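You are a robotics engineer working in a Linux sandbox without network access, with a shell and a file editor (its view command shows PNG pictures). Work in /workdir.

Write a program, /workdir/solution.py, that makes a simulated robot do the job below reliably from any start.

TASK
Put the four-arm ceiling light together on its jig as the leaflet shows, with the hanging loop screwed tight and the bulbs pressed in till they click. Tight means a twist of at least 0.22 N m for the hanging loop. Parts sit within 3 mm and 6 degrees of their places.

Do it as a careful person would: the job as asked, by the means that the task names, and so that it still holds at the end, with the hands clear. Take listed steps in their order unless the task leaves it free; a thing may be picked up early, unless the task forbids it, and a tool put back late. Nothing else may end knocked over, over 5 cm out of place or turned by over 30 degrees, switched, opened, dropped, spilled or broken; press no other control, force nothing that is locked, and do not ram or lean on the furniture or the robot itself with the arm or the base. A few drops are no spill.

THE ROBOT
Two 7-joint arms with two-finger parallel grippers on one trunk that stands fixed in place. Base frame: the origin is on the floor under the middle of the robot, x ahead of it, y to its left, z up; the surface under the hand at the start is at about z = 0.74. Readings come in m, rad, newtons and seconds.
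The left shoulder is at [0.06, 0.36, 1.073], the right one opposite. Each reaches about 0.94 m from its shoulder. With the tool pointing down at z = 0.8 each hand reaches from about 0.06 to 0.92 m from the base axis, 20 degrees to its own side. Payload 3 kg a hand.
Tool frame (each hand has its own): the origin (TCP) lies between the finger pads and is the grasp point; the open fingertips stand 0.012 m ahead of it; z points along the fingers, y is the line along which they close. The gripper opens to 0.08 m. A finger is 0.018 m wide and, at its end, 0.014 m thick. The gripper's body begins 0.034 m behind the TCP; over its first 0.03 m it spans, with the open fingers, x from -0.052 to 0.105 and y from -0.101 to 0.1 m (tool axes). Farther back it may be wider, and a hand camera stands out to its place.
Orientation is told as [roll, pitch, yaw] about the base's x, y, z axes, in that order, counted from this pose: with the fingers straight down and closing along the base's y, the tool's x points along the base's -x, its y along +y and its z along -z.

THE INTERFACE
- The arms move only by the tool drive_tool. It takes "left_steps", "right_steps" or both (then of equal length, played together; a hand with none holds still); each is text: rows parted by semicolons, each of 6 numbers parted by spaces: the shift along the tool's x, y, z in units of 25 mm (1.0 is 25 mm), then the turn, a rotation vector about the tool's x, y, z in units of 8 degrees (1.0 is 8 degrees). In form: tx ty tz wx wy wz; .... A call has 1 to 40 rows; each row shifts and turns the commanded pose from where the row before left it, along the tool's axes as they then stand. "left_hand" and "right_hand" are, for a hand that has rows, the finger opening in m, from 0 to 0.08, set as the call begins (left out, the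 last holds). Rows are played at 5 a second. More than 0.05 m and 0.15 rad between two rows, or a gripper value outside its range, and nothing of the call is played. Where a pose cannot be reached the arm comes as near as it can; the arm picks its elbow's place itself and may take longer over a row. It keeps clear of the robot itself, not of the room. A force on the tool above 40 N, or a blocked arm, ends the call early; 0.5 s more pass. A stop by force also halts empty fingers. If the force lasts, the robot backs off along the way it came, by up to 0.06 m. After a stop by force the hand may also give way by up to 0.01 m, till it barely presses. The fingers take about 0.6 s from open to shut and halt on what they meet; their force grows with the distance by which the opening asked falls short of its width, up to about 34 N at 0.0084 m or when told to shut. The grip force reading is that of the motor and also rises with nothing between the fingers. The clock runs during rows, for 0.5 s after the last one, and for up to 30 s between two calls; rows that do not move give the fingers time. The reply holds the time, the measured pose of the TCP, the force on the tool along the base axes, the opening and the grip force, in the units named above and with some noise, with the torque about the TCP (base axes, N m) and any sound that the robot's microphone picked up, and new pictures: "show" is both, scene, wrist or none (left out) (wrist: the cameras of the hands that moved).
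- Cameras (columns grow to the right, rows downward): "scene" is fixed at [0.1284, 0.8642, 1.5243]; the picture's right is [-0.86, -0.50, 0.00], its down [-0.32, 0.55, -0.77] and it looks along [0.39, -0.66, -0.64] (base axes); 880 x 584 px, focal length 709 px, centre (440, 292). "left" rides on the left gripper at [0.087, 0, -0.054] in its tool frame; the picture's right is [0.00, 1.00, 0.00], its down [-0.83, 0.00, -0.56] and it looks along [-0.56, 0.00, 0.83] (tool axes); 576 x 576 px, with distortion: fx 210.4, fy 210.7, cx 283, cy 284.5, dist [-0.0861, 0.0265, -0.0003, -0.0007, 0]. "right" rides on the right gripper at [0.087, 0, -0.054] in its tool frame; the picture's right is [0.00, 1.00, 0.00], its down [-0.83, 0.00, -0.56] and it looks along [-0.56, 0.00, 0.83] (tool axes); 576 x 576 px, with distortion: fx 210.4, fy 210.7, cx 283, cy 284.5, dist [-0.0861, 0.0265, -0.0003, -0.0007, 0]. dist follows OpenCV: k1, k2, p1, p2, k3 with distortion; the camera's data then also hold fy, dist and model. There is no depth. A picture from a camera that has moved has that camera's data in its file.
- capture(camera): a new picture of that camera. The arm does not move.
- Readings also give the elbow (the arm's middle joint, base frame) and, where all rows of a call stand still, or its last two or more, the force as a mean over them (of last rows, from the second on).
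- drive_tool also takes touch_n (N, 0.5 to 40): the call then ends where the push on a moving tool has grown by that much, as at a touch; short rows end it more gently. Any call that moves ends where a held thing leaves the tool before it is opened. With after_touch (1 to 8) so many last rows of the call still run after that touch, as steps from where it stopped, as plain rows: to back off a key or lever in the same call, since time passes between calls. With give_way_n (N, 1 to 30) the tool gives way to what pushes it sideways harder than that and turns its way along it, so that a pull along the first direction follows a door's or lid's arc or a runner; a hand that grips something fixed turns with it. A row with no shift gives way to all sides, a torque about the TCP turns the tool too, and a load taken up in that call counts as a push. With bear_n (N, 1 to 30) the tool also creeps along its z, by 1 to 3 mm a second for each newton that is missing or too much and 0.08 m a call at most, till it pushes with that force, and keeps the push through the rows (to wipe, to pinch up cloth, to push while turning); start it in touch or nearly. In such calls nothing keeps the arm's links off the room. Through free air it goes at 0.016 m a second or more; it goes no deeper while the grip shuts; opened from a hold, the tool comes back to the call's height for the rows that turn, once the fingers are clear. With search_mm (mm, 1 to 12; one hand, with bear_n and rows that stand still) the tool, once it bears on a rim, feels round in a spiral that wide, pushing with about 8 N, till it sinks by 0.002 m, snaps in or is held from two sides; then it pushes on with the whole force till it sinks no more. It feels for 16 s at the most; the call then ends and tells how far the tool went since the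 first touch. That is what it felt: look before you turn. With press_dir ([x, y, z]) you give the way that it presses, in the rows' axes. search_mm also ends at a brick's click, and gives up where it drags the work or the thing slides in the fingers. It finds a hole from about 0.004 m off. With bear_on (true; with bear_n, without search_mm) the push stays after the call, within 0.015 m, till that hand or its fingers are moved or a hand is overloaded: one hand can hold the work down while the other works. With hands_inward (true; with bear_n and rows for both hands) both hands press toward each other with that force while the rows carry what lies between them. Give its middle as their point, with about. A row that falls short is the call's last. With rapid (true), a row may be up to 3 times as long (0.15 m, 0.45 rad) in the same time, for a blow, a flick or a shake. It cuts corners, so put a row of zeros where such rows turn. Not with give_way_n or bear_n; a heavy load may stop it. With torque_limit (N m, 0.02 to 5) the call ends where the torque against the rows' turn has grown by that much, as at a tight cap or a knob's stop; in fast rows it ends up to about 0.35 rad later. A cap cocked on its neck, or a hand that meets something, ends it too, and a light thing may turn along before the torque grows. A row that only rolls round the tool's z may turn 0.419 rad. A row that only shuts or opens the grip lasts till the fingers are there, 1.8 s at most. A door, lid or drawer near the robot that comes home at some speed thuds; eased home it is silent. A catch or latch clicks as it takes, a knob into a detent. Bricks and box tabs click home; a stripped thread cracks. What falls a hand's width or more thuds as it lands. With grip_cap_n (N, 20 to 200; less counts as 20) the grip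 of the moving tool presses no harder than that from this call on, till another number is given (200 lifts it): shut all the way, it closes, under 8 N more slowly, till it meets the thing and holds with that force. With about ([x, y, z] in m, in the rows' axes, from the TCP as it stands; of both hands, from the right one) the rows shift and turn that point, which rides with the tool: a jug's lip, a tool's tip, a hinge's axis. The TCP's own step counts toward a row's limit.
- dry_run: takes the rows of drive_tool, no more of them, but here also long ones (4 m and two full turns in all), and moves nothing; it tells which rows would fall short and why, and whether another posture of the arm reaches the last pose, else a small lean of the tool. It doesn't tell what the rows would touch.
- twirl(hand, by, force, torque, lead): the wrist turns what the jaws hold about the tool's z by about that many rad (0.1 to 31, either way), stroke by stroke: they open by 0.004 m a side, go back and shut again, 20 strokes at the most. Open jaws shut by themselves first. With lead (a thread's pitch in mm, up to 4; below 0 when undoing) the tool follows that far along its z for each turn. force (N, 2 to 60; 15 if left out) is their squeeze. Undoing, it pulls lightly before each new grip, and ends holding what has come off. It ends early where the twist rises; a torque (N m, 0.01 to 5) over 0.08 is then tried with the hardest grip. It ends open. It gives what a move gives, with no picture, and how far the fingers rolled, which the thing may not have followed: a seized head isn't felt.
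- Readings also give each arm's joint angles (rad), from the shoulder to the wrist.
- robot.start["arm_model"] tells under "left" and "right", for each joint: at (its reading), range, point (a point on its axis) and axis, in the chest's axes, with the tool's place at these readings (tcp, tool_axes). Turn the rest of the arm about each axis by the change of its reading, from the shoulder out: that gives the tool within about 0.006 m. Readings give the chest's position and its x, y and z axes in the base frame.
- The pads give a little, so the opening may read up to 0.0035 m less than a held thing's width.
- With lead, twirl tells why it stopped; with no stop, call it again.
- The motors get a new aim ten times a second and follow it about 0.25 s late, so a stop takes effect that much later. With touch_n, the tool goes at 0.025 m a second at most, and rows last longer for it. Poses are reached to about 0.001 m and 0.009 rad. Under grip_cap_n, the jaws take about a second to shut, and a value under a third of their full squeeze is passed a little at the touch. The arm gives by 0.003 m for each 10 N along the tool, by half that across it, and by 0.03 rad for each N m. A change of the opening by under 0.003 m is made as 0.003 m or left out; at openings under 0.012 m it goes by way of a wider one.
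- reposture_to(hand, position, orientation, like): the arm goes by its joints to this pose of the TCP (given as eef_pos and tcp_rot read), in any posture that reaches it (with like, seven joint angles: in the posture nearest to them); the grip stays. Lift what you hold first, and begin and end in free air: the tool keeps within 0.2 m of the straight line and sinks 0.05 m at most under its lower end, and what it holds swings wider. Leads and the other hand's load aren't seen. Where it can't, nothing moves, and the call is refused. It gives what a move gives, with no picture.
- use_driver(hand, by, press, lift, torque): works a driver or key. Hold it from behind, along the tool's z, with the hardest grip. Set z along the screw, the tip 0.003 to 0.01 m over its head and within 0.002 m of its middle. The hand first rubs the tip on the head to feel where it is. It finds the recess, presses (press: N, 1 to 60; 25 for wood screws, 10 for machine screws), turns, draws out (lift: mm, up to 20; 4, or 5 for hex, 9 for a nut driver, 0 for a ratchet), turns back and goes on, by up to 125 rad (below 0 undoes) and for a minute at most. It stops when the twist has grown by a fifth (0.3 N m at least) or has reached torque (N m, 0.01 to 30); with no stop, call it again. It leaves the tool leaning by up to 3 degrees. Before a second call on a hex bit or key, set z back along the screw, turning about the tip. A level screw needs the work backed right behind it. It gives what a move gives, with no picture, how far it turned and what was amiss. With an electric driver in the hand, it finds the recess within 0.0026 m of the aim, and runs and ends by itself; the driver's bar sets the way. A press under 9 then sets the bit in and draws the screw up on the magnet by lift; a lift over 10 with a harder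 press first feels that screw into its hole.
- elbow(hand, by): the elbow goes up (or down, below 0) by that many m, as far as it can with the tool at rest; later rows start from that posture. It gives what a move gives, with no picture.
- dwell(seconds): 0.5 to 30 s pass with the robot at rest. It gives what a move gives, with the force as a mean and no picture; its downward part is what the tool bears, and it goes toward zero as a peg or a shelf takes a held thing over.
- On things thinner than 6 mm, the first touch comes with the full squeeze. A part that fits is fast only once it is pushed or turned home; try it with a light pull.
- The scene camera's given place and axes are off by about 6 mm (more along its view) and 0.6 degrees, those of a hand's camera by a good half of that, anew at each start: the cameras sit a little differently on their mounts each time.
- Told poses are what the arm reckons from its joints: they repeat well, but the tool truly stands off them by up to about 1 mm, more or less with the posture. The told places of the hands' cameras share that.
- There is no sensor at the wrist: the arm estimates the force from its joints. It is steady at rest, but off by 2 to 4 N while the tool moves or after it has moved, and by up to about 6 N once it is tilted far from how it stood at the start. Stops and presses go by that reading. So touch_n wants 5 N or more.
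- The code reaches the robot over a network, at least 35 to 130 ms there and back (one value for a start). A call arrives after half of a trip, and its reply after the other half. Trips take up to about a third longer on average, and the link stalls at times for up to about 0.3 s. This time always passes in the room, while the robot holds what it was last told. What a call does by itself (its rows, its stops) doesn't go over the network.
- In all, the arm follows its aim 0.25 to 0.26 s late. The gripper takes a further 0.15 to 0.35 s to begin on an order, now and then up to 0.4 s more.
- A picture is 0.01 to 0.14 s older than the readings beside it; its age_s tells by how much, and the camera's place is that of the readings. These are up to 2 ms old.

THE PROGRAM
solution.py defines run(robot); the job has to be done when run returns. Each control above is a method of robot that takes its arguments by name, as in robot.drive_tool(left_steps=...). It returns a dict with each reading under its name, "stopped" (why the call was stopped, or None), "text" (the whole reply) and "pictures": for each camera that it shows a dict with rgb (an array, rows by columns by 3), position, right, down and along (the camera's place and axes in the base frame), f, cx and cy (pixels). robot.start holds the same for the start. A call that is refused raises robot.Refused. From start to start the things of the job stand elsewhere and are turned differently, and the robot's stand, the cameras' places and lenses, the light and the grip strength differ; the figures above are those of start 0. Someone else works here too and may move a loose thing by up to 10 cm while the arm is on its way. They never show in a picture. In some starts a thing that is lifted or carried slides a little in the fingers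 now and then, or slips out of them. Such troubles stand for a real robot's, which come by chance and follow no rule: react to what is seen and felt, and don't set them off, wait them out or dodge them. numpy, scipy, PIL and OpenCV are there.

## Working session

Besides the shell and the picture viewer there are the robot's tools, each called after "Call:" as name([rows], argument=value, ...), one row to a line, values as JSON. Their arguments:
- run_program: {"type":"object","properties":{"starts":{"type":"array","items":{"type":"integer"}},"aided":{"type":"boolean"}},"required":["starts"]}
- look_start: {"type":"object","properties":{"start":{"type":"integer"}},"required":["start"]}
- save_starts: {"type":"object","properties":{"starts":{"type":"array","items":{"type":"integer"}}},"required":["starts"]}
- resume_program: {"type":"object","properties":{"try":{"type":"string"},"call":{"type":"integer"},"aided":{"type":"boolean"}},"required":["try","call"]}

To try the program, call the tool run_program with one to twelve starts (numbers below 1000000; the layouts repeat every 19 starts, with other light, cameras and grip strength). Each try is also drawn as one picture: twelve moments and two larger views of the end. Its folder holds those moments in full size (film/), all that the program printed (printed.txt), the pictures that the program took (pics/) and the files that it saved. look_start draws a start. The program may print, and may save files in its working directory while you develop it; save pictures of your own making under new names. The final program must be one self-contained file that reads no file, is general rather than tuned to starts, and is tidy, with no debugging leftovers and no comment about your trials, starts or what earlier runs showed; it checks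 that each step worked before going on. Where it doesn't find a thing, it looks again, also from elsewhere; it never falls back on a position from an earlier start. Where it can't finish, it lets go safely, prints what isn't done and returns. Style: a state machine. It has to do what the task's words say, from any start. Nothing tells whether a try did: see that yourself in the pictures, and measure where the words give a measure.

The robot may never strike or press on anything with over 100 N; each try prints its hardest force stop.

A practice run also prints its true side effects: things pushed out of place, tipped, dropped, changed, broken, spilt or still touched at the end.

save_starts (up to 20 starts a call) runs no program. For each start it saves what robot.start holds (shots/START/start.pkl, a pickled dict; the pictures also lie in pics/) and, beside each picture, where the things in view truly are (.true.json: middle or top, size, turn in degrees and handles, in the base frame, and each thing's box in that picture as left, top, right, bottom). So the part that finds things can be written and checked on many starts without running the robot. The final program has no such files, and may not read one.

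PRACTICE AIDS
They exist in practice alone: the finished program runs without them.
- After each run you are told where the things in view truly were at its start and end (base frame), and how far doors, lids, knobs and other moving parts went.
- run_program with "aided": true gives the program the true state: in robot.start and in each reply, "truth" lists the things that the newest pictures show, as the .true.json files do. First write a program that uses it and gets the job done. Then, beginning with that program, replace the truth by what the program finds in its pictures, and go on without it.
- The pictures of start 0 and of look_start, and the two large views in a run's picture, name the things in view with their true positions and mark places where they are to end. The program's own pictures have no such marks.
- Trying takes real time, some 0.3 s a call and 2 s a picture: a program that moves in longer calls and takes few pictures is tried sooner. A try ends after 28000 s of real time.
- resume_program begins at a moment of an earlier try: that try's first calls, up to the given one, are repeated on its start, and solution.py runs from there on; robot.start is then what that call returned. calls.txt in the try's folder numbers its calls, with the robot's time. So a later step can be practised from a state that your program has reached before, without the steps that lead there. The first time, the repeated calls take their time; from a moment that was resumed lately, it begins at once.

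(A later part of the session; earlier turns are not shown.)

```bash
cd /workdir; wc -l solution.py; diff -r src dev/src_055 && echo same; python dev/lint.py; ls runs | tail -5
```

```text
2696 solution.py
same
dup []
unused ['run']
unused attr set()
local edges {'eye'}
local trouble {'terrain', 'tool'}
local trouble {'thing'}
[]
max line 129
055_start167
055_start168
055_start169
055_start170
055_start171
```

```bash
cd /workdir; wc -l src/*.py; cat src/z_run.py
```

```text
   104 src/a_head.py
   176 src/b_solids.py
    72 src/c_parts.py
   194 src/d_view.py
   114 src/e_fit.py
   321 src/f_find.py
   177 src/g_hand.py
   255 src/h_space.py
   417 src/i_plan.py
   259 src/j_bench.py
   607 src/z_run.py
  2696 total


# ------------------------------------------------------- the state machine

class State(enum.Enum):
    SURVEY = "look over the whole bench"
    SEARCH = "look round one spot for what has moved or fallen"
    CHOOSE = "plan the next move"
    APPROACH = "go over a part and measure it"
    GRASP = "take it"
    DRAG = "drag it into the open, if it cannot be taken where it lies"
    HAND_OVER = "pass a dish that lay upside down to the other hand"
    CARRY = "bring it over its goal"
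    SET_DOWN = "put it on the bench"
    INSERT = "line it up and lower it onto its seat"
    PRESS = "press a bulb till it clicks"
    RELEASE = "let go and see that it sits"
    PUSH_HOME = "press a bulb that has not clicked yet with a fingertip"
    SCREW = "run the loop down its thread"
    TIGHTEN = "tighten it"
    INSPECT = "look the finished light over"
    TRUE_UP = "turn an arm that stands askew back to the middle of its play"
    FINISH = "clear the hands and report"
    DONE = "done"


# Poses of the left hand (x, y, z, yaw, pitch) from which the bench is looked over, and those of a second look.
SURVEYS = [[(0.45, 0.52, 1.04, 0, 0), (0.58, 0.68, 1.06, 0, 0), (0.70, 0.50, 1.03, -80, 0), (0.70, 0.32, 1.03, -160, 0),
            (0.66, 0.10, 1.03, 70, 0), (0.76, 0.32, 1.04, 0, -15), (0.50, 0.20, 0.98, 0, -30), (0.48, 0.14, 1.0, 0, 10)],
           [(0.42, 0.62, 1.0, -30, 0), (0.62, 0.56, 1.03, -130, 0), (0.74, 0.42, 1.04, -40, 0), (0.72, 0.16, 1.03, -90, 0),
            (0.56, 0.24, 1.0, -170, 0), (0.62, 0.02, 1.03, 0, 0), (0.50, 0.30, 1.0, 80, 0), (0.40, 0.30, 1.0, 0, 0)]]
BENCH_LOW, BENCH_HIGH = np.array([0.21, -0.82]), np.array([1.0, 0.68])
RING_GRIP = 44.7 * MM   # the height of the tool over the loop's foot while it turns the ring
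RING_OPENING = 46 * MM  # the opening at which the fingers pass the ring however it is turned
TIGHT = 0.44        # N m, with room for the error of the reading
ASKEW = 2 * MM      # how far off its place a part may be seen before its arm is trued up
PRISED = 9 * MM     # the opening at which the ring has had all the twist that the grip can give


def unseen_terrain():
    """What is kept clear of before the bench has been seen."""
    ahead = np.arange(MAP_LOW[0], MAP_HIGH[0] - CELL / 2, CELL)
    heights = np.interp(ahead, [0.58, 0.64, 0.82, 0.88], [0.16, 0.25, 0.25, 0.28])
    return Terrain(np.repeat(heights[:, None], round((MAP_HIGH[1] - MAP_LOW[1]) / CELL), 1), [])


class Job:
    """Each state is a method that returns the next state."""

    def __init__(self, robot):
        self.robot = robot
        self.hands = [Hand(robot, side) for side in SIDES]
        self.bench = None
        self.calibrated = set()
        self.move = None        # the move under way
        self.hold = None        # the pose of the held part in the tool frame
        self.spot = None        # where to search
        self.searched = []      # the spots that have been searched since the last move
        self.screwer = None
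        self.idle_twist = 0.0
        self.counts = collections.Counter()

    def run(self, state=State.SURVEY):
        while state is not State.DONE:
            self.counts[state] += 1
            try:
                state = getattr(self, state.name.lower())()
            except self.robot.Refused as refusal:
                print(f"Not done: the robot refused a call in the step '{state.value}': {refusal}")
                state = State.DONE if state is State.FINISH else State.FINISH

    # ---- moving

    def terrain(self):
        if self.bench is None:
            return unseen_terrain()
        return self.bench.terrain() if self.hold is None else self.bench.terrain(self.move.thing)

    def follow_route(self, hand, end, opening=None):
        ends = round(hand.width, 3), round(hand.width if opening is None else opening, 3)
        near = np.vstack([finger_points(width) for width in np.linspace(*ends, math.ceil(np.ptp(ends) / 0.025) + 1)])
        laden = self.hold is not None and hand is self.move.hand
        if laden:
            near = np.vstack([near, apply(self.hold, self.move.thing.shape.points[::2])])
        terrain = self.terrain()
        path = route(hand.chain, hand.aim, end, terrain, near)
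        if path is None:
            return False
        if laden:
            path = skirting(hand, path, terrain, near, self.bench.jig.middle)
            arrived = hand.drive(lowered(hand, path, terrain, near), stride=0.022)
        else:
            arrived = hand.drive(path, opening=opening)
        hand.way_back = path[-2::-1] if arrived else []
        return arrived

    def park(self, hand):
        if hand.parked:
            return
        if not self.follow_route(hand, hand.parking):
            hand.drive(hand.way_back or [shifted(hand.aim, Z * 0.05)])
            self.follow_route(hand, hand.parking)
        if hand.parked:
            hand.straighten()

    def travel(self, hand, end, opening=None):
        """Takes a hand to a pose by a safe route, while the other one waits aside."""
        for other in self.hands:
            if other is not hand or hand.twisted and self.hold is None:
                self.park(other)
        return self.follow_route(hand, end, opening)

    def views_from(self, hand, tools):
        return [hand.look() for tool in tools if self.travel(hand, tool, 0.08)]

    def still_holds(self):
        hand = self.move.hand
        if hand.stopped and "left the tool" in hand.stopped:
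            hand.drive([], rest=4)
        return hand.width > 0.8 * MM

    def dropped(self):
        """Sets off the search for a part that has left the fingers."""
        hand, thing = self.move.hand, self.move.thing
        self.spot, self.hold = np.r_[apply(hand.tool @ self.hold, thing.shape.middle)[:2], BENCH], None
        print(f"The {NAMES[thing.shape]} slipped out of the fingers.")
        self.bench.forget(thing)
        hand.rise(0.04)
        return State.SEARCH

    def shoved(self):
        """Sets off the search for a part that the fingers have met but not taken."""
        self.move.hand.failures.append(self.move.tool)
        self.spot = self.move.thing.middle
        self.bench.forget(self.move.thing)
        return State.SEARCH

    def put_back(self):
        """Gives up a move with the part in the fingers: it returns to where it lay."""
        move = self.move
        move.hand.failures += [move.tool, move.goal @ inverse(self.hold)]
        move.goal, move.seat, move.missed = move.thing.place, None, move.seat
        return State.CARRY

    # ---- looking

    def survey(self):
        seen = {hand: [] for hand in self.hands}
        for poses in SURVEYS:
            for hand in sorted(self.hands, key=lambda hand: hand.parked):
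                seen[hand] += self.views_from(hand, [hand.mirrored(*spot) for spot in poses])
                if hand not in self.calibrated and (mount := calibrate(seen[hand])) is not None:
                    hand.mount = mount
                    self.calibrated.add(hand)
            views = sum(seen.values(), [])
            if self.bench is None:
                jigs, _ = find(views, {JIG: 1}, BENCH_LOW, BENCH_HIGH)
                if not jigs:
                    continue
                self.bench = Bench(*jigs)
            self.bench.update(views, BENCH_LOW, BENCH_HIGH)
            self.bench.clutter, self.bench.bare = map_clutter(views, self.bench.things)
            self.spot = self.bench.next_hint(self.searched)
            if len(self.calibrated) == 2 and (self.spot is not None or not self.bench.missing_parts()):
                break
        if self.bench is None:
            return State.FINISH
        return State.CHOOSE if self.spot is None else State.SEARCH

    def search(self):
        views = []
        for spot, count, reach in ((self.spot, 3, 0.17), (np.r_[self.spot[:2], BENCH], 6, 0.3)):
            hand, tools = viewpoints(self.hands, spot, self.terrain(), count)
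            views += self.views_from(hand, [tool for tool in tools if all(np.abs(tool - v.tool).max() > 0.02 for v in views)])
            low, high = np.maximum(self.spot[:2] - reach, BENCH_LOW), np.minimum(self.spot[:2] + reach, BENCH_HIGH)
            self.bench.update(views, low, high)
            if not self.bench.missing_parts():
                return State.CHOOSE
        self.searched.append(self.spot)
        self.spot = self.bench.next_hint(self.searched)
        if self.spot is not None and len(self.searched) % 3:
            return State.SEARCH
        if len(self.searched) < 7 and self.counts[State.SURVEY] < 8:
            return State.SURVEY
        self.bench.trust_hints()
        return State.CHOOSE

    def choose(self):
        seats = self.bench.open_seats()
        if not self.bench.loop_seat.fast and (not seats or ORDER.index(seats[0].shape) > ORDER.index(LOOP)):
            return State.SCREW if self.counts[State.SCREW] < 7 else State.FINISH
        if any(self.counts[seat] < 3 for seat in self.bench.unclicked()):
            return State.PUSH_HOME
        if not seats:
            return State.INSPECT if self.counts[State.INSPECT] < 2 + self.counts[State.TRUE_UP] else State.FINISH
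        if self.counts[State.CHOOSE] > 120:
            return State.FINISH
        self.move = self.bench.clearing_move(self.hands) or self.bench.fitting_move(self.hands, self.bench.loose(seats[0].shape))
        if self.move.thing is None:
            self.counts["no move"] += 1
            return State.SURVEY if self.counts["no move"] < 2 else State.FINISH
        self.searched, self.bench.hints = [], []
        return State.APPROACH

    # ---- taking a part

    def approach(self):
        move = self.move
        hand, thing, planned = move.hand, move.thing, move.thing.place
        if not self.travel(hand, move.grip.backed_off(move.tool, HOVER), move.grip.opening):
            hand.failures.append(move.tool)
            self.park(hand)
            return State.CHOOSE
        view = hand.look()
        near = [other for other in self.bench.loose() if other is not thing and apart(other.middle, thing.middle) < 0.1]
        support = self.bench.support(thing, [view], thing.rest.ways(planned, 3 * MM))
        unsure = not isinstance(move.grip, Drag) if support is None else support < SHOWN     # a drag feels its way
        if unsure or self.bench.recheck([view], near):
            self.spot = thing.middle
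            hand.failures += [move.tool] * unsure
            return State.SEARCH
        swung = np.linalg.norm(turn_vector((inverse(planned) @ thing.place)[:3, :3]))
        if apart(thing.middle, apply(planned, thing.shape.middle)) > 5 * MM or swung > 12 * DEG:
            return State.CHOOSE
        move.tool = move.grip.follow(move.tool, planned, thing.place)
        return State.DRAG if isinstance(move.grip, Drag) else State.GRASP

    def drag(self):
        move = self.move
        hand = move.hand
        hand.drive([shifted(move.tool, Z * 0.012)], stride=0.012)
        if hand.lower(shifted(move.tool, -Z * 0.013), touch=5) > MM:
            hand.drive([shifted(hand.aim, -Z * 1.8 * MM)], rest=2)
            hand.drive([shifted(hand.aim, (move.goal - move.thing.place)[:3, 3] * [1, 1, 0])], stride=0.0025, touch_n=15)
        hand.rise(0.05)
        return self.shoved()

    def grasp(self):
        move = self.move
        hand, grip = move.hand, move.grip
        hand.drive([grip.backed_off(move.tool, HOVER - 0.012)], stride=0.012)
        reached = hand.lower(move.tool) < 3 * MM
        if reached:
            hand.grip(0)
        exact = not (grip.aside or grip.skew or isinstance(grip, Pinch))
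        if not reached or hand.width < 1.5 * MM or exact and abs(hand.width - grip.width + MM) > 3 * MM:
            hand.grip(grip.opening)
            hand.drive([grip.backed_off(move.tool, HOVER)], stride=0.012)
            return self.shoved()
        self.hold = inverse(hand.tool) @ move.thing.place
        if exact:
            self.hold[1, 3] -= apply(self.hold, grip.point)[1]
        slide = way_out(hand, move.thing, self.terrain())
        if slide.any():
            hand.drive([shifted(hand.aim, Z * 4 * MM + slide * share) for share in (0, 1)], stride=0.006)
        if self.still_holds():
            hand.rise(0.035 if move.thing.place[2, 3] < BENCH + 0.03 else 0.06, rest=1)
        if not self.still_holds():
            return self.dropped()
        return State.HAND_OVER if move.taker else State.CARRY

    def hand_over(self):
        move = self.move
        giver, taker = move.hand, move.taker
        waiting = {hand: hand.mirrored(0.5, 0.2, 1.1, 90) for hand in self.hands}
        facing = {hand: hand.mirrored(0.5, 0.1, 1.1, 90, 90) @ pose(rotation=turn(Z * 45 * DEG)) for hand in self.hands}
        met = self.travel(giver, waiting[giver]) and self.follow_route(taker, waiting[taker], 0.08)
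        met = met and giver.drive([facing[giver], shifted(facing[giver], -Y * 0.1 * giver.outward)], stride=0.022)
        if met:
            self.hold[1, 3] -= apply(self.hold, DISH.middle)[1]
            self.measure_hold(giver.look())
            dish = giver.tool @ self.hold
            rotation = turn(turn_onto(facing[taker][:3, 2], -dish[:3, 2])) @ facing[taker][:3, :3]
            tool = pose(apply(dish, inverse(HANDED_OVER)[:3, 3]), rotation)
            met = taker.drive([facing[taker], tool @ pose(-Z * 0.04)]) and taker.drive([tool], stride=0.004, rest=1, touch_n=7)
        if met:
            taker.grip(0)
            met = abs(taker.width - 56.4 * MM) < 4 * MM
        if met:
            giver.grip(0.08)
            self.hold = HANDED_OVER.copy()
            self.move = Move(0, move.thing, taker, STANDING_GRIPS[DISH][0], move.goal @ inverse(self.hold), move.goal)
            move.thing.rest, move.thing.place = UPRIGHT[DISH], move.goal
        else:
            taker.grip(0.08)
        for hand in (giver, taker) if met else (taker, giver):
            if hand.tool[2, 2] > -0.9:
                hand.drive([hand.aim @ pose(-Z * 0.06), waiting[hand]], stride=0.022)
        if not self.still_holds():
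            return self.dropped()
        return State.CARRY if met else self.put_back()

    def carry(self):
        move = self.move
        above = ENTRY[move.thing.shape] + 0.018 if move.seat else 0.03
        end = shifted(move.goal @ inverse(self.hold), Z * above)
        arrived = self.travel(move.hand, end)
        if not arrived and self.still_holds():
            arrived = self.travel(move.hand, end)
        if not self.still_holds():
            return self.dropped()
        if arrived:
            return State.INSERT if move.seat else State.SET_DOWN
        if move.goal is not move.thing.place:
            return self.put_back()
        self.travel(move.hand, shifted(move.tool, Z * 0.04))    # where it was taken, however it now sits in the fingers
< truncated 46 characters >
        move.goal[2, 3] -= apply(move.goal, move.thing.shape.points)[:, 2].min() - BENCH
        return State.SET_DOWN

    def measure_hold(self, view):
        """Measures how the part sits in the fingers.  Tells whether the view shows it there."""
        shape, fits = self.move.thing.shape, []
        for off, swing in [(1, 0), (4, 0)] + [(2, swing) for swing in (-20, -10, 10, 20) if shape is ARM]:
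            start = pose(rotation=turn(Y * swing * DEG)) @ self.hold
            ways = shifts(X * off * MM, Y * 0.4 * MM, Z * off * MM) + turns(np.zeros(3), Y * off * 2.5 * DEG, X * 0.6 * DEG)
            ways += turns(start[:3, 3], start[:3, 2] * off * 1.5 * DEG) if shape in (ARM, LOOP) else []
            fits.append(measure(shape, start, [view], ways, [(JIG, self.bench.jig.place)], carried=True))
            if fits[-1][1] > SHOWN and shape is not ARM:    # much of an arm looks right even when it has swung
                break
        hold, support = max(fits, key=lambda fit: fit[1])
        if support > SHOWN:
            self.hold = hold
        return support > SHOWN

    def tool_for(self, goal):
        """The pose of the tool that puts the held part upright at a goal."""
        if self.move.thing.shape is ARM:
            return goal @ inverse(self.hold)
        tool = self.move.hand.tool
        part = tool @ self.hold
        return shifted(turned_about(tool, turn_onto(part[:3, 2], Z), part[:3, 3]), goal[:3, 3] - part[:3, 3])

    # ---- putting it down

    def set_down(self):
        move = self.move
        hand, thing = move.hand, move.thing
        tool, view = move.goal @ inverse(self.hold), hand.look()
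        if stands(move.goal) and not move.grip.aside and self.measure_hold(view):
            tool = self.tool_for(move.goal)
        hand.drive([pose(np.r_[tool[:2, 3], hand.aim[2, 3]], tool[:3, :3])], stride=0.012)
        hand.lower(shifted(tool, -Z * 4 * MM), touch=5)
        if not self.still_holds():
            return self.dropped()
        place = hand.tool @ self.hold
        hand.grip(min(hand.width + 16 * MM, 0.08))
        self.hold = None
        hand.drive([move.grip.backed_off(hand.aim, HOVER)], stride=0.012)
        thing.rest, thing.place = resting(thing.shape, place)
        thing.set_aside += 1
        support = self.bench.support(thing, [hand.look()], thing.rest.ways(thing.place, 5 * MM))
        shown = support is not None and support > SHOWN
        self.spot = move.missed.place[:3, 3] if shown and move.missed else thing.middle
        return State.CHOOSE if shown and not move.missed else State.SEARCH

    def measure_seat(self, seat, views, others):
        """Where the views show a seat to be, by the jig or the part under it; or None."""
        base = seat.under.part if seat.under else self.bench.jig
        nominal = seat.under.place if seat.under else base.place
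        ways = shifts(X * MM, Y * MM, Z * 0.3 * MM) + turns(self.bench.jig.middle, Z * 0.4 * DEG)
        others = others + around([thing for thing in self.bench.things if thing not in (base, seat.part, self.move.thing)],
                                 seat.place[:3, 3])
        place, support = measure(base.shape, nominal, views, ways, others)
        return place @ inverse(nominal) @ seat.place if support > SHOWN else None

    def line_up(self):
        """Brings the held part just over its entry.  Returns the pose of the tool with the part on its seat."""
        move = self.move
        hand, shape, tool = move.hand, move.thing.shape, None
        for above in (7 * MM, 4 * MM, 4 * MM):
            view = hand.look()
            if not self.still_holds() or not self.measure_hold(view):
                return None
            goal = self.measure_seat(move.seat, [view], [(shape, view.tool @ self.hold)])
            move.goal = move.goal if goal is None else pose(goal[:3, 3], (goal if shape is ARM else move.goal)[:3, :3])
            before, tool = tool, self.tool_for(move.goal)
            swung = angle_between(tool[:3, 2], hand.tool[:3, 2]) > 5 * DEG
            if swung and crowding(tool[None], self.terrain(), seats=move.goal[None, :3, 3])[0] == np.inf:
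                return None
            over = shifted(tool, Z * (ENTRY[shape] + above))
            if apart(over[:3, 3], hand.tool[:3, 3]) > 2 * MM or over[2, 3] > hand.tool[2, 3]:
                hand.drive([pose(np.r_[over[:2, 3], max(over[2, 3], hand.aim[2, 3])], over[:3, :3])], stride=0.006)
            hand.lower(over)
            if before is not None and np.linalg.norm((tool - before)[:3, 3]) < 1.5 * MM:
                break
        return tool

    def insert(self):
        move = self.move
        hand, shape = move.hand, move.thing.shape
        hand.heard_click = False
        seated = 5 * MM if shape is BULB else 2.5 * MM      # a bulb stands higher till it clicks
        on_rim = max(ENTRY[shape] - 5 * MM, seated)
        for _ in range(3):
            tool = self.line_up()
            if tool is None:
                break
            gap = self.sink(tool)
            if gap > on_rim and self.still_holds():
                gap = self.sink(tool)
            if gap > on_rim and self.still_holds():
                tool = self.feel_for_entry(tool)
            if gap > seated and self.still_holds():
                gap = self.sink(tool, touch=10)
            if not self.still_holds():
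                return State.RELEASE
            if gap < LET_GO[shape] and (shape is not ARM or self.hangs_level()):
                return State.PRESS if shape is BULB else State.RELEASE
            hand.rise(ENTRY[shape] + 0.012 - gap)
        return self.put_back() if self.still_holds() else self.dropped()

    def hangs_level(self):
        """Whether the held arm is level.  One whose hook has missed the pocket has swung in the fingers."""
        hand = self.move.hand
        self.measure_hold(hand.look())
        return angle_between(Z, (hand.tool @ self.hold)[:3, 2]) < 4 * DEG

    def sink(self, tool, touch=7):
        """Lowers the held part till it touches.  Tells how far the tool then stands above a pose."""
        return self.move.hand.lower(shifted(tool, -Z * 4 * MM), touch) - 4 * MM

    def feel_for_entry(self, tool):
        """Feels round for the entry with a part that stands on its rim.  Returns the corrected pose of the tool."""
        hand = self.move.hand
        hand.drive([], rest=2, bear_n=8, search_mm=4, press_dir=(-Z @ hand.tool[:3, :3]).tolist())
        hand.aim = hand.tool
        if self.move.thing.shape is ARM and hand.tool[2, 3] < tool[2, 3] + 0.01:
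            hand.drive([shifted(tool, Z * 3 * MM)], stride=0.004)   # its pocket leaves the outer end free to swing
            return tool
        return pose(np.r_[hand.tool[:2, 3], tool[2, 3]], tool[:3, :3])

    def push_for_click(self, hand, seat):
        """Pushes down in short steps till a click is heard or the force is all that a bulb can need."""
        for _ in range(10):
            if hand.heard_click or hand.force[2] > 31:
                break
            if not hand.drive([shifted(hand.aim, -Z * 2 * MM)], stride=0.002, rest=2):
                break
        hand.drive([hand.tool], stride=0.004)
        seat.fast = hand.heard_click

    def press(self):
        self.push_for_click(self.move.hand, self.move.seat)
        return State.RELEASE

    def release(self):
        move = self.move
        hand, thing, seat = move.hand, move.thing, move.seat
        place, self.hold = hand.tool @ self.hold, None
        hand.grip(RING_OPENING if thing.shape is LOOP else hand.width + 15 * MM)
        hand.rise(0.045)
        view = hand.look()
        goal = self.measure_seat(seat, [view], [(thing.shape, seat.place)])
        place = seat.turned_like(move.goal if goal is None else goal, place)
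        if self.bench.sits(thing, seat, place, [view]):
            return State.CHOOSE
        print(f"The {NAMES[thing.shape]} is not seen on its seat.")
        self.spot = thing.middle
        return State.SEARCH

    def push_home(self):
        seat = min(self.bench.unclicked(), key=lambda seat: self.counts[seat])
        self.counts[seat] += 1
        hand, tool = plan_pushing(self.hands, apply(seat.part.place, Z * BULB_TIP), self.bench.terrain(seat.part))
        if not self.travel(hand, shifted(tool, Z * 0.03), 0):
            return State.CHOOSE
        hand.heard_click = False
        if abs(hand.lower(shifted(tool, -Z * 5 * MM)) - 5 * MM) < 4 * MM:
            self.push_for_click(hand, seat)
        hand.rise(0.05)
        return State.CHOOSE

    # ---- the hanging loop

    def measure_loop(self, view):
        """Finds how high the loop stands on its thread, and how its ring is turned."""
        loop = self.bench.loop_seat.part
        others = around([thing for thing in self.bench.things if thing is not loop], loop.middle)
        ways = shifts(X * MM, Y * MM, Z * 3 * MM) + turns(loop.place[:3, 3], Z * 8 * DEG)
        starts = [loop.place @ pose(rotation=turn(Z * yaw)) for yaw in YAWS[:12]]
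        place, support = max((measure(LOOP, start, [view], ways, others) for start in starts), key=lambda fit: fit[1])
        if support > SHOWN:
            loop.place = place

    def screw(self):
        loop = self.bench.loop_seat.part
        ring = np.r_[self.bench.jig.place[:2, 3], loop.place[2, 3] + RING_GRIP]
        lowest = BENCH + HUB_TOP + COLUMN_TOP + RING_GRIP
        hand, last = plan_screwing(self.hands, ring, self.bench.terrain(loop))
        self.screwer = hand

        def over_ring():
            ahead = (heading(loop.place[:3, 0]) - last) % math.pi
            return ahead, pose(np.r_[loop.place[:2, 3], ring[2]], tool_rotation(last + ahead))

        if not self.travel(hand, shifted(over_ring()[1], Z * 0.05), RING_OPENING):
            return State.CHOOSE
        self.measure_loop(hand.look())
        ahead, tool = over_ring()
        hand.spin(wrap(yaw_of(hand.aim) - last - math.pi / 2) + math.pi / 2 - ahead, 0.3)
        hand.drive([shifted(tool, Z * 0.03)], stride=0.012)
        hand.lower(tool)
        for _ in range(22):
            self.idle_twist = hand.torque[2]
            hand.grip(0)
            if not 2.5 * MM < hand.width < 8 * MM:
                break
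            if not self.stroke(hand, ahead):
                return State.TIGHTEN
            hand.grip(RING_OPENING)
            hand.spin(-math.pi, 0.4, rest=1)
            hand.settle()
            tool = shifted(tool, -Z * min(PITCH * ahead / (2 * math.pi), tool[2, 3] - lowest))
            ahead = math.pi
            hand.drive([pose(tool[:3, 3], tool_rotation(last + ahead))], stride=0.004)
        hand.grip(RING_OPENING)
        hand.rise(0.05)
        return State.CHOOSE

    def stroke(self, hand, angle):
        """Turns the loop on by an angle.  Tells whether it still runs freely: a tight ring prises the fingers apart."""
        width = hand.width
        for _ in range(3):
            before = yaw_of(hand.tool)
            ended = hand.spin(angle, 0.2, torque_limit=0.28)
            if ended or hand.width > width + MM:
                return hand.width < width + MM
            angle -= abs(wrap(yaw_of(hand.tool) - before))
        return False

    def tighten(self):
        hand, seat = self.screwer, self.bench.loop_seat
        loop, home = seat.part, seat.place[2, 3] - THREAD
        for _ in range(14):
            hand.spin(0.05, 0.02, rest=3)
            twist, prised = hand.torque[2], hand.width > PRISED
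            if twist - self.idle_twist > TIGHT or prised or hand.stopped:
                break
        loop.place = pose(np.r_[loop.place[:2, 3], home], turn(Z * yaw_of(hand.tool)))
        hand.drive([], rest=4, opening=RING_OPENING)
        twist -= hand.torque[2]
        hand.rise(0.045)
        self.measure_loop(hand.look())
        if twist > (0.24 if prised else 0.32) and loop.place[2, 3] - home < 2.5 * MM:
            seat.offset, seat.fast = shifted(seat.offset, -Z * THREAD), True
        return State.CHOOSE

    # ---- the end

    def inspect(self):
        jig = self.bench.jig
        hand, tools = viewpoints(self.hands, jig.middle, self.terrain(), 5)
        views = self.views_from(hand, tools)
        self.bench.support(jig, views, jig.rest.ways(jig.place, MM))
        for seat in self.bench.seats:
            if not self.bench.sits(seat.part, seat, seat.turned_like(seat.place, seat.part.place), views):
                print(f"A {NAMES[seat.shape]} is not seen in its place.")
                self.spot = seat.part.middle
                self.bench.forget(seat.part)
        if self.bench.open_seats():
            return State.SEARCH
        return State.TRUE_UP if self.bench.askew(ASKEW) and self.counts[State.TRUE_UP] < 5 else State.FINISH

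    def true_up(self):
        bulb, shift = max(self.bench.askew(ASKEW), key=lambda found: np.linalg.norm(found[1]))
        move = cheapest(takes(self.hands, bulb, self.bench.terrain(bulb)))
        hand, grip, planned = move.hand, move.grip, bulb.place
        if move.thing is None or not self.travel(hand, grip.backed_off(move.tool, 0.045), grip.opening):
            return State.FINISH
        self.bench.support(bulb, [hand.look()], shifts(X * MM, Y * MM, Z * 0.3 * MM))
        tool = shifted(move.tool, (bulb.place - planned)[:3, 3])
        hand.drive([grip.backed_off(tool, 0.035)], stride=0.012)
        if hand.lower(tool) < 3 * MM:
            hand.grip(0)
            centred = hand.tool[:3, 1] * (inverse(tool) @ hand.tool)[1, 3]      # the fingers take the bulb to their middle
            hand.creep(unit(shift), (shift - centred) @ unit(shift))
            hand.grip(grip.opening)
        hand.drive([grip.backed_off(hand.aim, HOVER)], stride=0.012)
        return State.INSPECT

    def finish(self):
        if self.hold is not None:
            hand = self.move.hand
            hand.lower(pose(np.r_[hand.aim[:2, 3], BENCH + 0.012], hand.aim[:3, :3]), touch=5)
            hand.grip(self.move.grip.opening)
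            self.hold = None
            hand.rise(HOVER)
        for hand in self.hands:
            self.park(hand)
        for hand in self.hands:
            self.follow_route(hand, hand.mirrored(0.45, 0.25, 1.15))
        if self.bench is None:
            print("Not done: the jig was not found, so nothing was put together.")
            return State.DONE
        undone = [f"{count} x {NAMES[shape]} not fitted"
                  for shape, count in collections.Counter(seat.shape for seat in self.bench.open_seats()).items()]
        undone += ["the hanging loop is not tight"] * (not self.bench.loop_seat.fast)
        undone += ["a bulb was not heard to click"] * len(self.bench.unclicked())
        undone += ["an arm stands askew"] * len(self.bench.askew(3 * MM))
        print("Not done: " + "; ".join(undone) + "." if undone else "The light is put together.")
        return State.DONE


def run(robot):
    cv2.setNumThreads(1)
    Job(robot).run()
```

```bash
cd /workdir; python dev/sum.py 055; cat dev/sum.py; ls runs/055_start171; cat src/j_bench.py
```

```text
import sys,glob,re
v='-v' in sys.argv
for a in [a for a in sys.argv[1:] if a[0]!='-']:
  for d in sorted(glob.glob(f'/workdir/runs/{a}*' if 'start' not in a else f'/workdir/runs/{a}'),key=lambda d:int(d.split('start')[1])):
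    try:L=open(d+'/log.txt').read().split('\n')
    except OSError:continue
    mv=[l for l in L if 'MOVE' in l]
    print('==',d.split('/')[-1],len(mv),'moves',sum('ASIDE' in l for l in mv),'aside',sum('snap' in l for l in L),'snaps',L[-2][:70])
    st='';cur='';shown=0
    for l in L:
        m=re.match(r'\[ *(\d+) +(\d+)\] (.*)',l)
        if not m:
            if l:print('      ',l[:160])
            continue
        c,t,b=m.groups();b=re.sub(r' +',' ',b.strip());show=False
        if b.isupper() and b.replace('_','').isalpha():
            show=(b=='SURVEY' and st!='') or (b=='SEARCH' and st not in('CARRY',)) or (b=='CHOOSE' and st in('APPROACH','GRASP')) or (b=='CARRY' and st in('INSERT','CARRY'));st=b
        elif b.startswith('MOVE'):
            cur=b;show=v
        elif b.startswith('!'):show='snap' not in b and b!="! ['heard: thud']" and 'sank' not in b and 'torque grew' not in b;b=re.sub(r"', 'stopped.*|; the comm.*|the (left|right) tool went since the first touch",'',b)[:110]
        elif b.startswith(('PRINT','ROUTE','REFUSED','Traceback','NOTE')):show='put together' not in b and 'left the tool' not in b and 'tight True' not in b and 'slipped' not in b
        elif b.startswith('missing'):show='{} cal 2' not in b
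        elif b.startswith(('support','hold','seat')):
            s=re.search(r'sup (\d\.\d+)|\] (\d\.\d+|None)',b);x=s.group(1) or s.group(2);show=(x=='None' or float(x)<0.42) and st not in('SEARCH','SURVEY')
        shown+=show
        if show and shown<(200 if v else 60):
            if cur and not v:print('   >',re.sub(r'(\d\d+)\.\d*',r'\1',re.sub(r' cpu.*| aside 0| skew 0| open \d+|MOVE ','',cur)));cur=''
            print('    ',c,st[:5].lower(),re.sub(r'(\d\d+)\.\d*',r'\1',b.replace('PRINT ','').replace('NOTE ',''))[:130])
calls.txt
film
film.png
pics
printed.txt
solution.py


# --------------------------------------------------------------- the bench

NAMES = {ARM: "arm", COLUMN: "column", LOOP: "hanging loop", DISH: "dish", TUBE: "candle tube", BULB: "bulb"}
ORDER = list(NAMES)
WANTED = {JIG: 1, RACK: 1, SLEEVE: 1, ARM: 4, COLUMN: 1, LOOP: 1, DISH: 4, TUBE: 4, BULB: 4}
EASY = 3.0      # a move of this cost is made without looking for a better way
SHOWN = 0.33    # the share of its outline by which a thing is seen to be where it was
HARD = 6.0      # over this cost, neighbours are moved to make room
PERCHES = np.array([level(angle) * 8 * MM for angle in QUARTERS])    # where a loop may hang aslant on the rod
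HOOK_OUT = turned_about(np.eye(4), Y * 15 * DEG, Z * 66 * MM)    # an arm whose hook has come down on the hub


class Seat:
    """The place of one part on the light.  It rests on the part of another seat, or on the jig."""

    def __init__(self, jig, shape, offset, under=None):
        self.jig, self.shape, self.offset, self.under = jig, shape, offset, under
        self.part = None
        self.fast = False   # whether its bulb has clicked, or its loop is tight

    @property
    def place(self):
        return self.jig.place @ self.offset

    def turned_like(self, place, other):
        """A place of this seat with the heading of another pose, where the seat leaves that free."""
        return place if self.shape is ARM else pose(place[:3, 3], turn(Z * heading(other[:3, 0])))


class Bench:
    """All that is known of the bench: fixtures, loose parts and the light so far."""

    def __init__(self, jig):
        self.jig, self.things = jig, [jig]
        self.clutter = self.bare = None
        self.hints = []                 # matches for missing parts that want a closer look
        self.open_to_the_end = set()    # parts that the light will not shut in
        arms = [Seat(self.jig, ARM, pose(level(a) * SOCKET_RADIUS + Z * POST_TOP, turn(Z * a))) for a in QUARTERS]
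        column = Seat(self.jig, COLUMN, pose(Z * HUB_TOP))
        self.loop_seat = Seat(self.jig, LOOP, pose(Z * (HUB_TOP + COLUMN_TOP + THREAD)), column)
        self.seats = [*arms, column, self.loop_seat]
        for shape, height in ((DISH, CUP_TOP), (TUBE, DISH_FLOOR), (BULB, BULB_FOOT)):
            self.seats += [Seat(self.jig, shape, arm.offset @ pose(Z * height), arm) for arm in arms]

    def loose(self, *shapes):
        fitted = [seat.part for seat in self.seats]
        return [thing for thing in self.things if thing.shape in (shapes or ORDER) and thing not in fitted]

    def open_seats(self, *shapes):
        return [seat for seat in self.seats if seat.part is None and seat.shape in (shapes or ORDER)]

    def unclicked(self):
        return [seat for seat in self.seats if seat.shape is BULB and seat.part and not seat.fast]

    def askew(self, tolerance):
        """For each arm on which a part stands farther off than that: its bulb, and the shift that would true it up."""
        found = []
        for arm in self.seats[:4]:
            seats = [seat for seat in self.seats if seat.under is arm and seat.part]
            if any(apart(seat.place[:3, 3], seat.part.place[:3, 3]) > tolerance for seat in seats):
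                across = arm.place[:3, 1]
                shorts = [(seat.place - seat.part.place)[:3, 3] @ across for seat in seats]
                found.append((seats[-1].part, across * (min(shorts) + max(shorts)) / 2))
        return found

    def missing(self):
        counts = {shape: count - sum(thing.shape is shape for thing in self.things) for shape, count in WANTED.items()}
        return {shape: count for shape, count in counts.items() if count > 0}

    def missing_parts(self):
        return [shape for shape in self.missing() if shape in ORDER]

    def forget(self, thing):
        self.things.remove(thing)
        for seat in self.seats:
            seat.part = None if seat.part is thing else seat.part

    def support(self, thing, views, ways):
        """Fits a thing to the views, which moves it only if they show it.  None if it is out of their sight."""
        others = around([other for other in self.things if other is not thing], thing.middle)
        in_sight = Outline(thing.shape, thing.place, views, others).levers
        if len(in_sight) < 25:
            return None
        place, support = measure(thing.shape, thing.place, views, ways, others)
        if support > SHOWN:
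            thing.place = place
        return support

    def recheck(self, views, things):
        """Forgets those of the things that are no longer where the views should show them, and returns them."""
        gone = []
        for thing in things:
            near = best_views(views, thing.middle, 3)
            support = self.support(thing, near, thing.rest.ways(thing.place, 2 * MM))
            if support is not None and support < SHOWN:
                gone.append(thing)
        for thing in gone:
            self.forget(thing)
        return gone

    def hook_out(self, thing, views):
        """Whether a part on its seat is an arm that the views show better with its hook on the hub.  If so, it is put there."""
        if thing.shape is not ARM or not self.open_seats(COLUMN):
            return False
        others = around([other for other in self.things if other is not thing], thing.middle)
        starts = [thing.place @ pose(rotation=turn(Z * yaw * DEG)) @ HOOK_OUT for yaw in (-6, 0, 6)]
        fits = [measure(ARM, start, views, TUMBLED[ARM].ways(start, 2.5 * MM, 0.3), others) for start in starts]
        place, support = max(fits, key=lambda fit: fit[1])
        _, seated = measure(ARM, thing.place, views, shifts(X * MM, Y * MM, Z * MM) + turns(thing.middle, Z * DEG), others)
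        if support < max(seated, SHOWN):
            return False
        thing.rest, thing.place = TUMBLED[ARM], place
        return True

    def sits(self, thing, seat, place, views):
        """Whether the views show a part at its place on a seat.  If so, the seat is taken."""
        ways = shifts(X * 0.6 * MM, Y * 0.6 * MM, Z * 2 * MM) + turns(place[:3, 3], X * DEG, Y * DEG)
        ways += turns(place[:3, 3], Z * (8 if thing.shape is LOOP else 0.5) * DEG) + turns(self.jig.middle, Z * 0.75 * DEG)
        thing.rest, thing.place = UPRIGHT[thing.shape], place
        self.open_to_the_end.discard(thing)
        support = self.support(thing, views, ways) or 0.0
        off = np.linalg.norm((thing.place - place)[:3, 3] / [4.5 * MM, 4.5 * MM, 3 * MM])
        if self.hook_out(thing, views) or support < SHOWN or off > 1:
            return False
        seat.part = thing
        return True

    def update(self, views, low, high):
        """Brings what is known between two corners of the bench up to date.

        A fitted part that is not seen keeps its seat unless it turns up elsewhere."""
        fitted = {seat: seat.part for seat in self.seats if seat.part}
        self.recheck(views, [thing for thing in self.things[1:] if within(thing.middle, low, high)])
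        found, hints = find(views, self.missing(), low, high, self.things)
        self.things += found
        for shape in self.missing_parts():
            perches = apply(self.loop_seat.place, LOOP.middle + PERCHES) if shape is LOOP else []
            while shape in self.missing() and (thing := find_tumbled(views, shape, low, high, self.things, perches)):
                if not thing.sure:
                    hints.append(thing)
                    break
                self.things.append(thing)
        for thing in self.loose():
            if within(thing.middle, low, high):
                self.adopt(thing, views)
        for seat, part in fitted.items():
            if seat.part is None and seat.shape in self.missing():
                seat.part = part
                self.things.append(part)
            if seat.part and self.hook_out(seat.part, best_views(views, seat.part.middle, 3)):
                seat.part = None
        self.hints = sorted(hints + self.hints, key=lambda hint: -hint.score)

    def next_hint(self, searched):
        """Where the likeliest match for a missing part lies that has not been searched yet, or None."""
        spots = [hint.middle for hint in self.hints if hint.shape in self.missing_parts()]
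        return next((spot for spot in spots if all(apart(spot, other) > 0.06 for other in searched)), None)

    def trust_hints(self):
        """Takes the best matches for the missing parts, since no look has given better ones."""
        for hint in self.hints:
            if hint.shape in self.missing_parts() and not any(hint.overlaps(other, 0.3) for other in self.things):
                self.things.append(hint)

    def adopt(self, thing, views):
        """Takes a loose part off the map of clutter, and gives it the seat that it sits on, if any."""
        if self.clutter is not None:
            footprint = np.zeros(self.clutter.shape, np.uint8)
            footprint.reshape(-1)[cells_of(apply(thing.place, thing.shape.points))] = 1
            self.clutter = np.where(cv2.dilate(footprint, disc(6)) > 0, 0, self.clutter)
        for seat in self.open_seats(thing.shape):
            rest, place = thing.rest, thing.place
            if stands(place) and np.linalg.norm((place - seat.place)[:3, 3]) < 0.012:
                if not self.sits(thing, seat, seat.turned_like(seat.place, place), best_views(views, thing.middle, 3)):
                    thing.rest, thing.place = rest, place

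    def terrain(self, *without):
        return Terrain(self.clutter, [thing for thing in self.things if thing not in without])

    def terrain_in_turn(self, thing, *without):
        """The terrain round a part once the light has grown up to its step."""
        steps = ORDER[:ORDER.index(thing.shape) + (WANTED[thing.shape] > 1)]
        grown = self.open_seats(*steps) if steps else []
        return Terrain(self.clutter, [t for t in self.things if t is not thing and t not in without] + grown)

    def aside(self, hands, thing, away_from=None):
        bare = self.bare
        if away_from is not None:
            row, column = np.unravel_index(cells_of(away_from.middle), bare.shape)
            bare = cv2.circle(np.uint8(bare), (int(column), int(row)), round(0.15 / CELL), 0, -1) > 0
        return plan_aside(hands, thing, self.open_seats(thing.shape), self.terrain(thing), self.terrain_in_turn(thing), bare)

    def freeing_move(self, hands, thing, cost):
        """A move that sets aside a neighbour which makes a part hard or impossible to take, or None."""
        near = sorted((other for other in self.loose() if other is not thing and other.set_aside < 2),
                      key=lambda other: np.linalg.norm(other.middle - thing.middle))
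        near = [other for other in near if np.linalg.norm(other.middle - thing.middle) < 0.19]
        for gone in [[other] for other in near] + [near] * (len(near) > 1):
            freed = cheapest(takes(hands, thing, self.terrain(thing, *gone))).cost
            if freed + EASY < cost:
                move = cheapest(self.aside(hands, other, thing) for other in gone)
                if freed + move.cost + 1 < cost:
                    return move
        return None

    def aside_or_freeing(self, hands, thing):
        move = self.aside(hands, thing)
        if move.cost <= HARD:
            return move
        move = cheapest([move, plan_dragging(hands, thing, self.terrain(thing), self.bare)])
        return self.freeing_move(hands, thing, move.cost) or move

    def threatened(self, hands):
        """The parts that the light will shut in, those of its last steps first, each with the cost of taking it then."""
        found = []
        for thing in sorted(self.loose(), key=lambda thing: -ORDER.index(thing.shape)):
            if apart(thing.middle, self.jig.middle) < 0.3 and thing not in self.open_to_the_end:
                gone = self.loose(*ORDER[:ORDER.index(thing.shape)]) if thing.shape is not ARM else []
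                later = cheapest(takes(hands, thing, self.terrain_in_turn(thing, *gone))).cost
                if later > EASY:
                    found.append((thing, later))
                else:
                    self.open_to_the_end.add(thing)
        return found

    def clearing_move(self, hands):
        """A move that takes a part out of the way before the light shuts it in, or None.

        Only the last of them may go straight to its seat, where it could shut in the others."""
        threatened = self.threatened(hands)
        for thing, later in threatened:
            in_turn = thing is threatened[-1][0] and thing.shape is self.open_seats()[0].shape
            move = self.fitting_move(hands, [thing]) if in_turn else self.aside_or_freeing(hands, thing)
            if move.cost < later + 2 * (later > HARD):
                return move
            if later < np.inf:
                self.open_to_the_end.add(thing)
        return None

    def fitting_move(self, hands, parts):
        """The best move that fits one of the parts to the light, or helps to."""
        direct = Move()
        for thing in parts:
            direct = cheapest([direct, plan_fitting(hands, thing, self.open_seats(thing.shape), self.terrain(thing))])
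            if direct.cost < EASY / 2:
                break
        if direct.cost < EASY:
            return direct
        relay = cheapest(self.helping_move(hands, thing) for thing in parts if thing.set_aside < 4)
        return direct if direct.cost < relay.cost + 2 else relay

    def helping_move(self, hands, thing):
        if thing.shape is DISH and flipped(thing.place):
            move = plan_turning_over(hands, thing, self.terrain(thing), self.bare)
            if move.thing:
                return move
        return self.aside_or_freeing(hands, thing)
```

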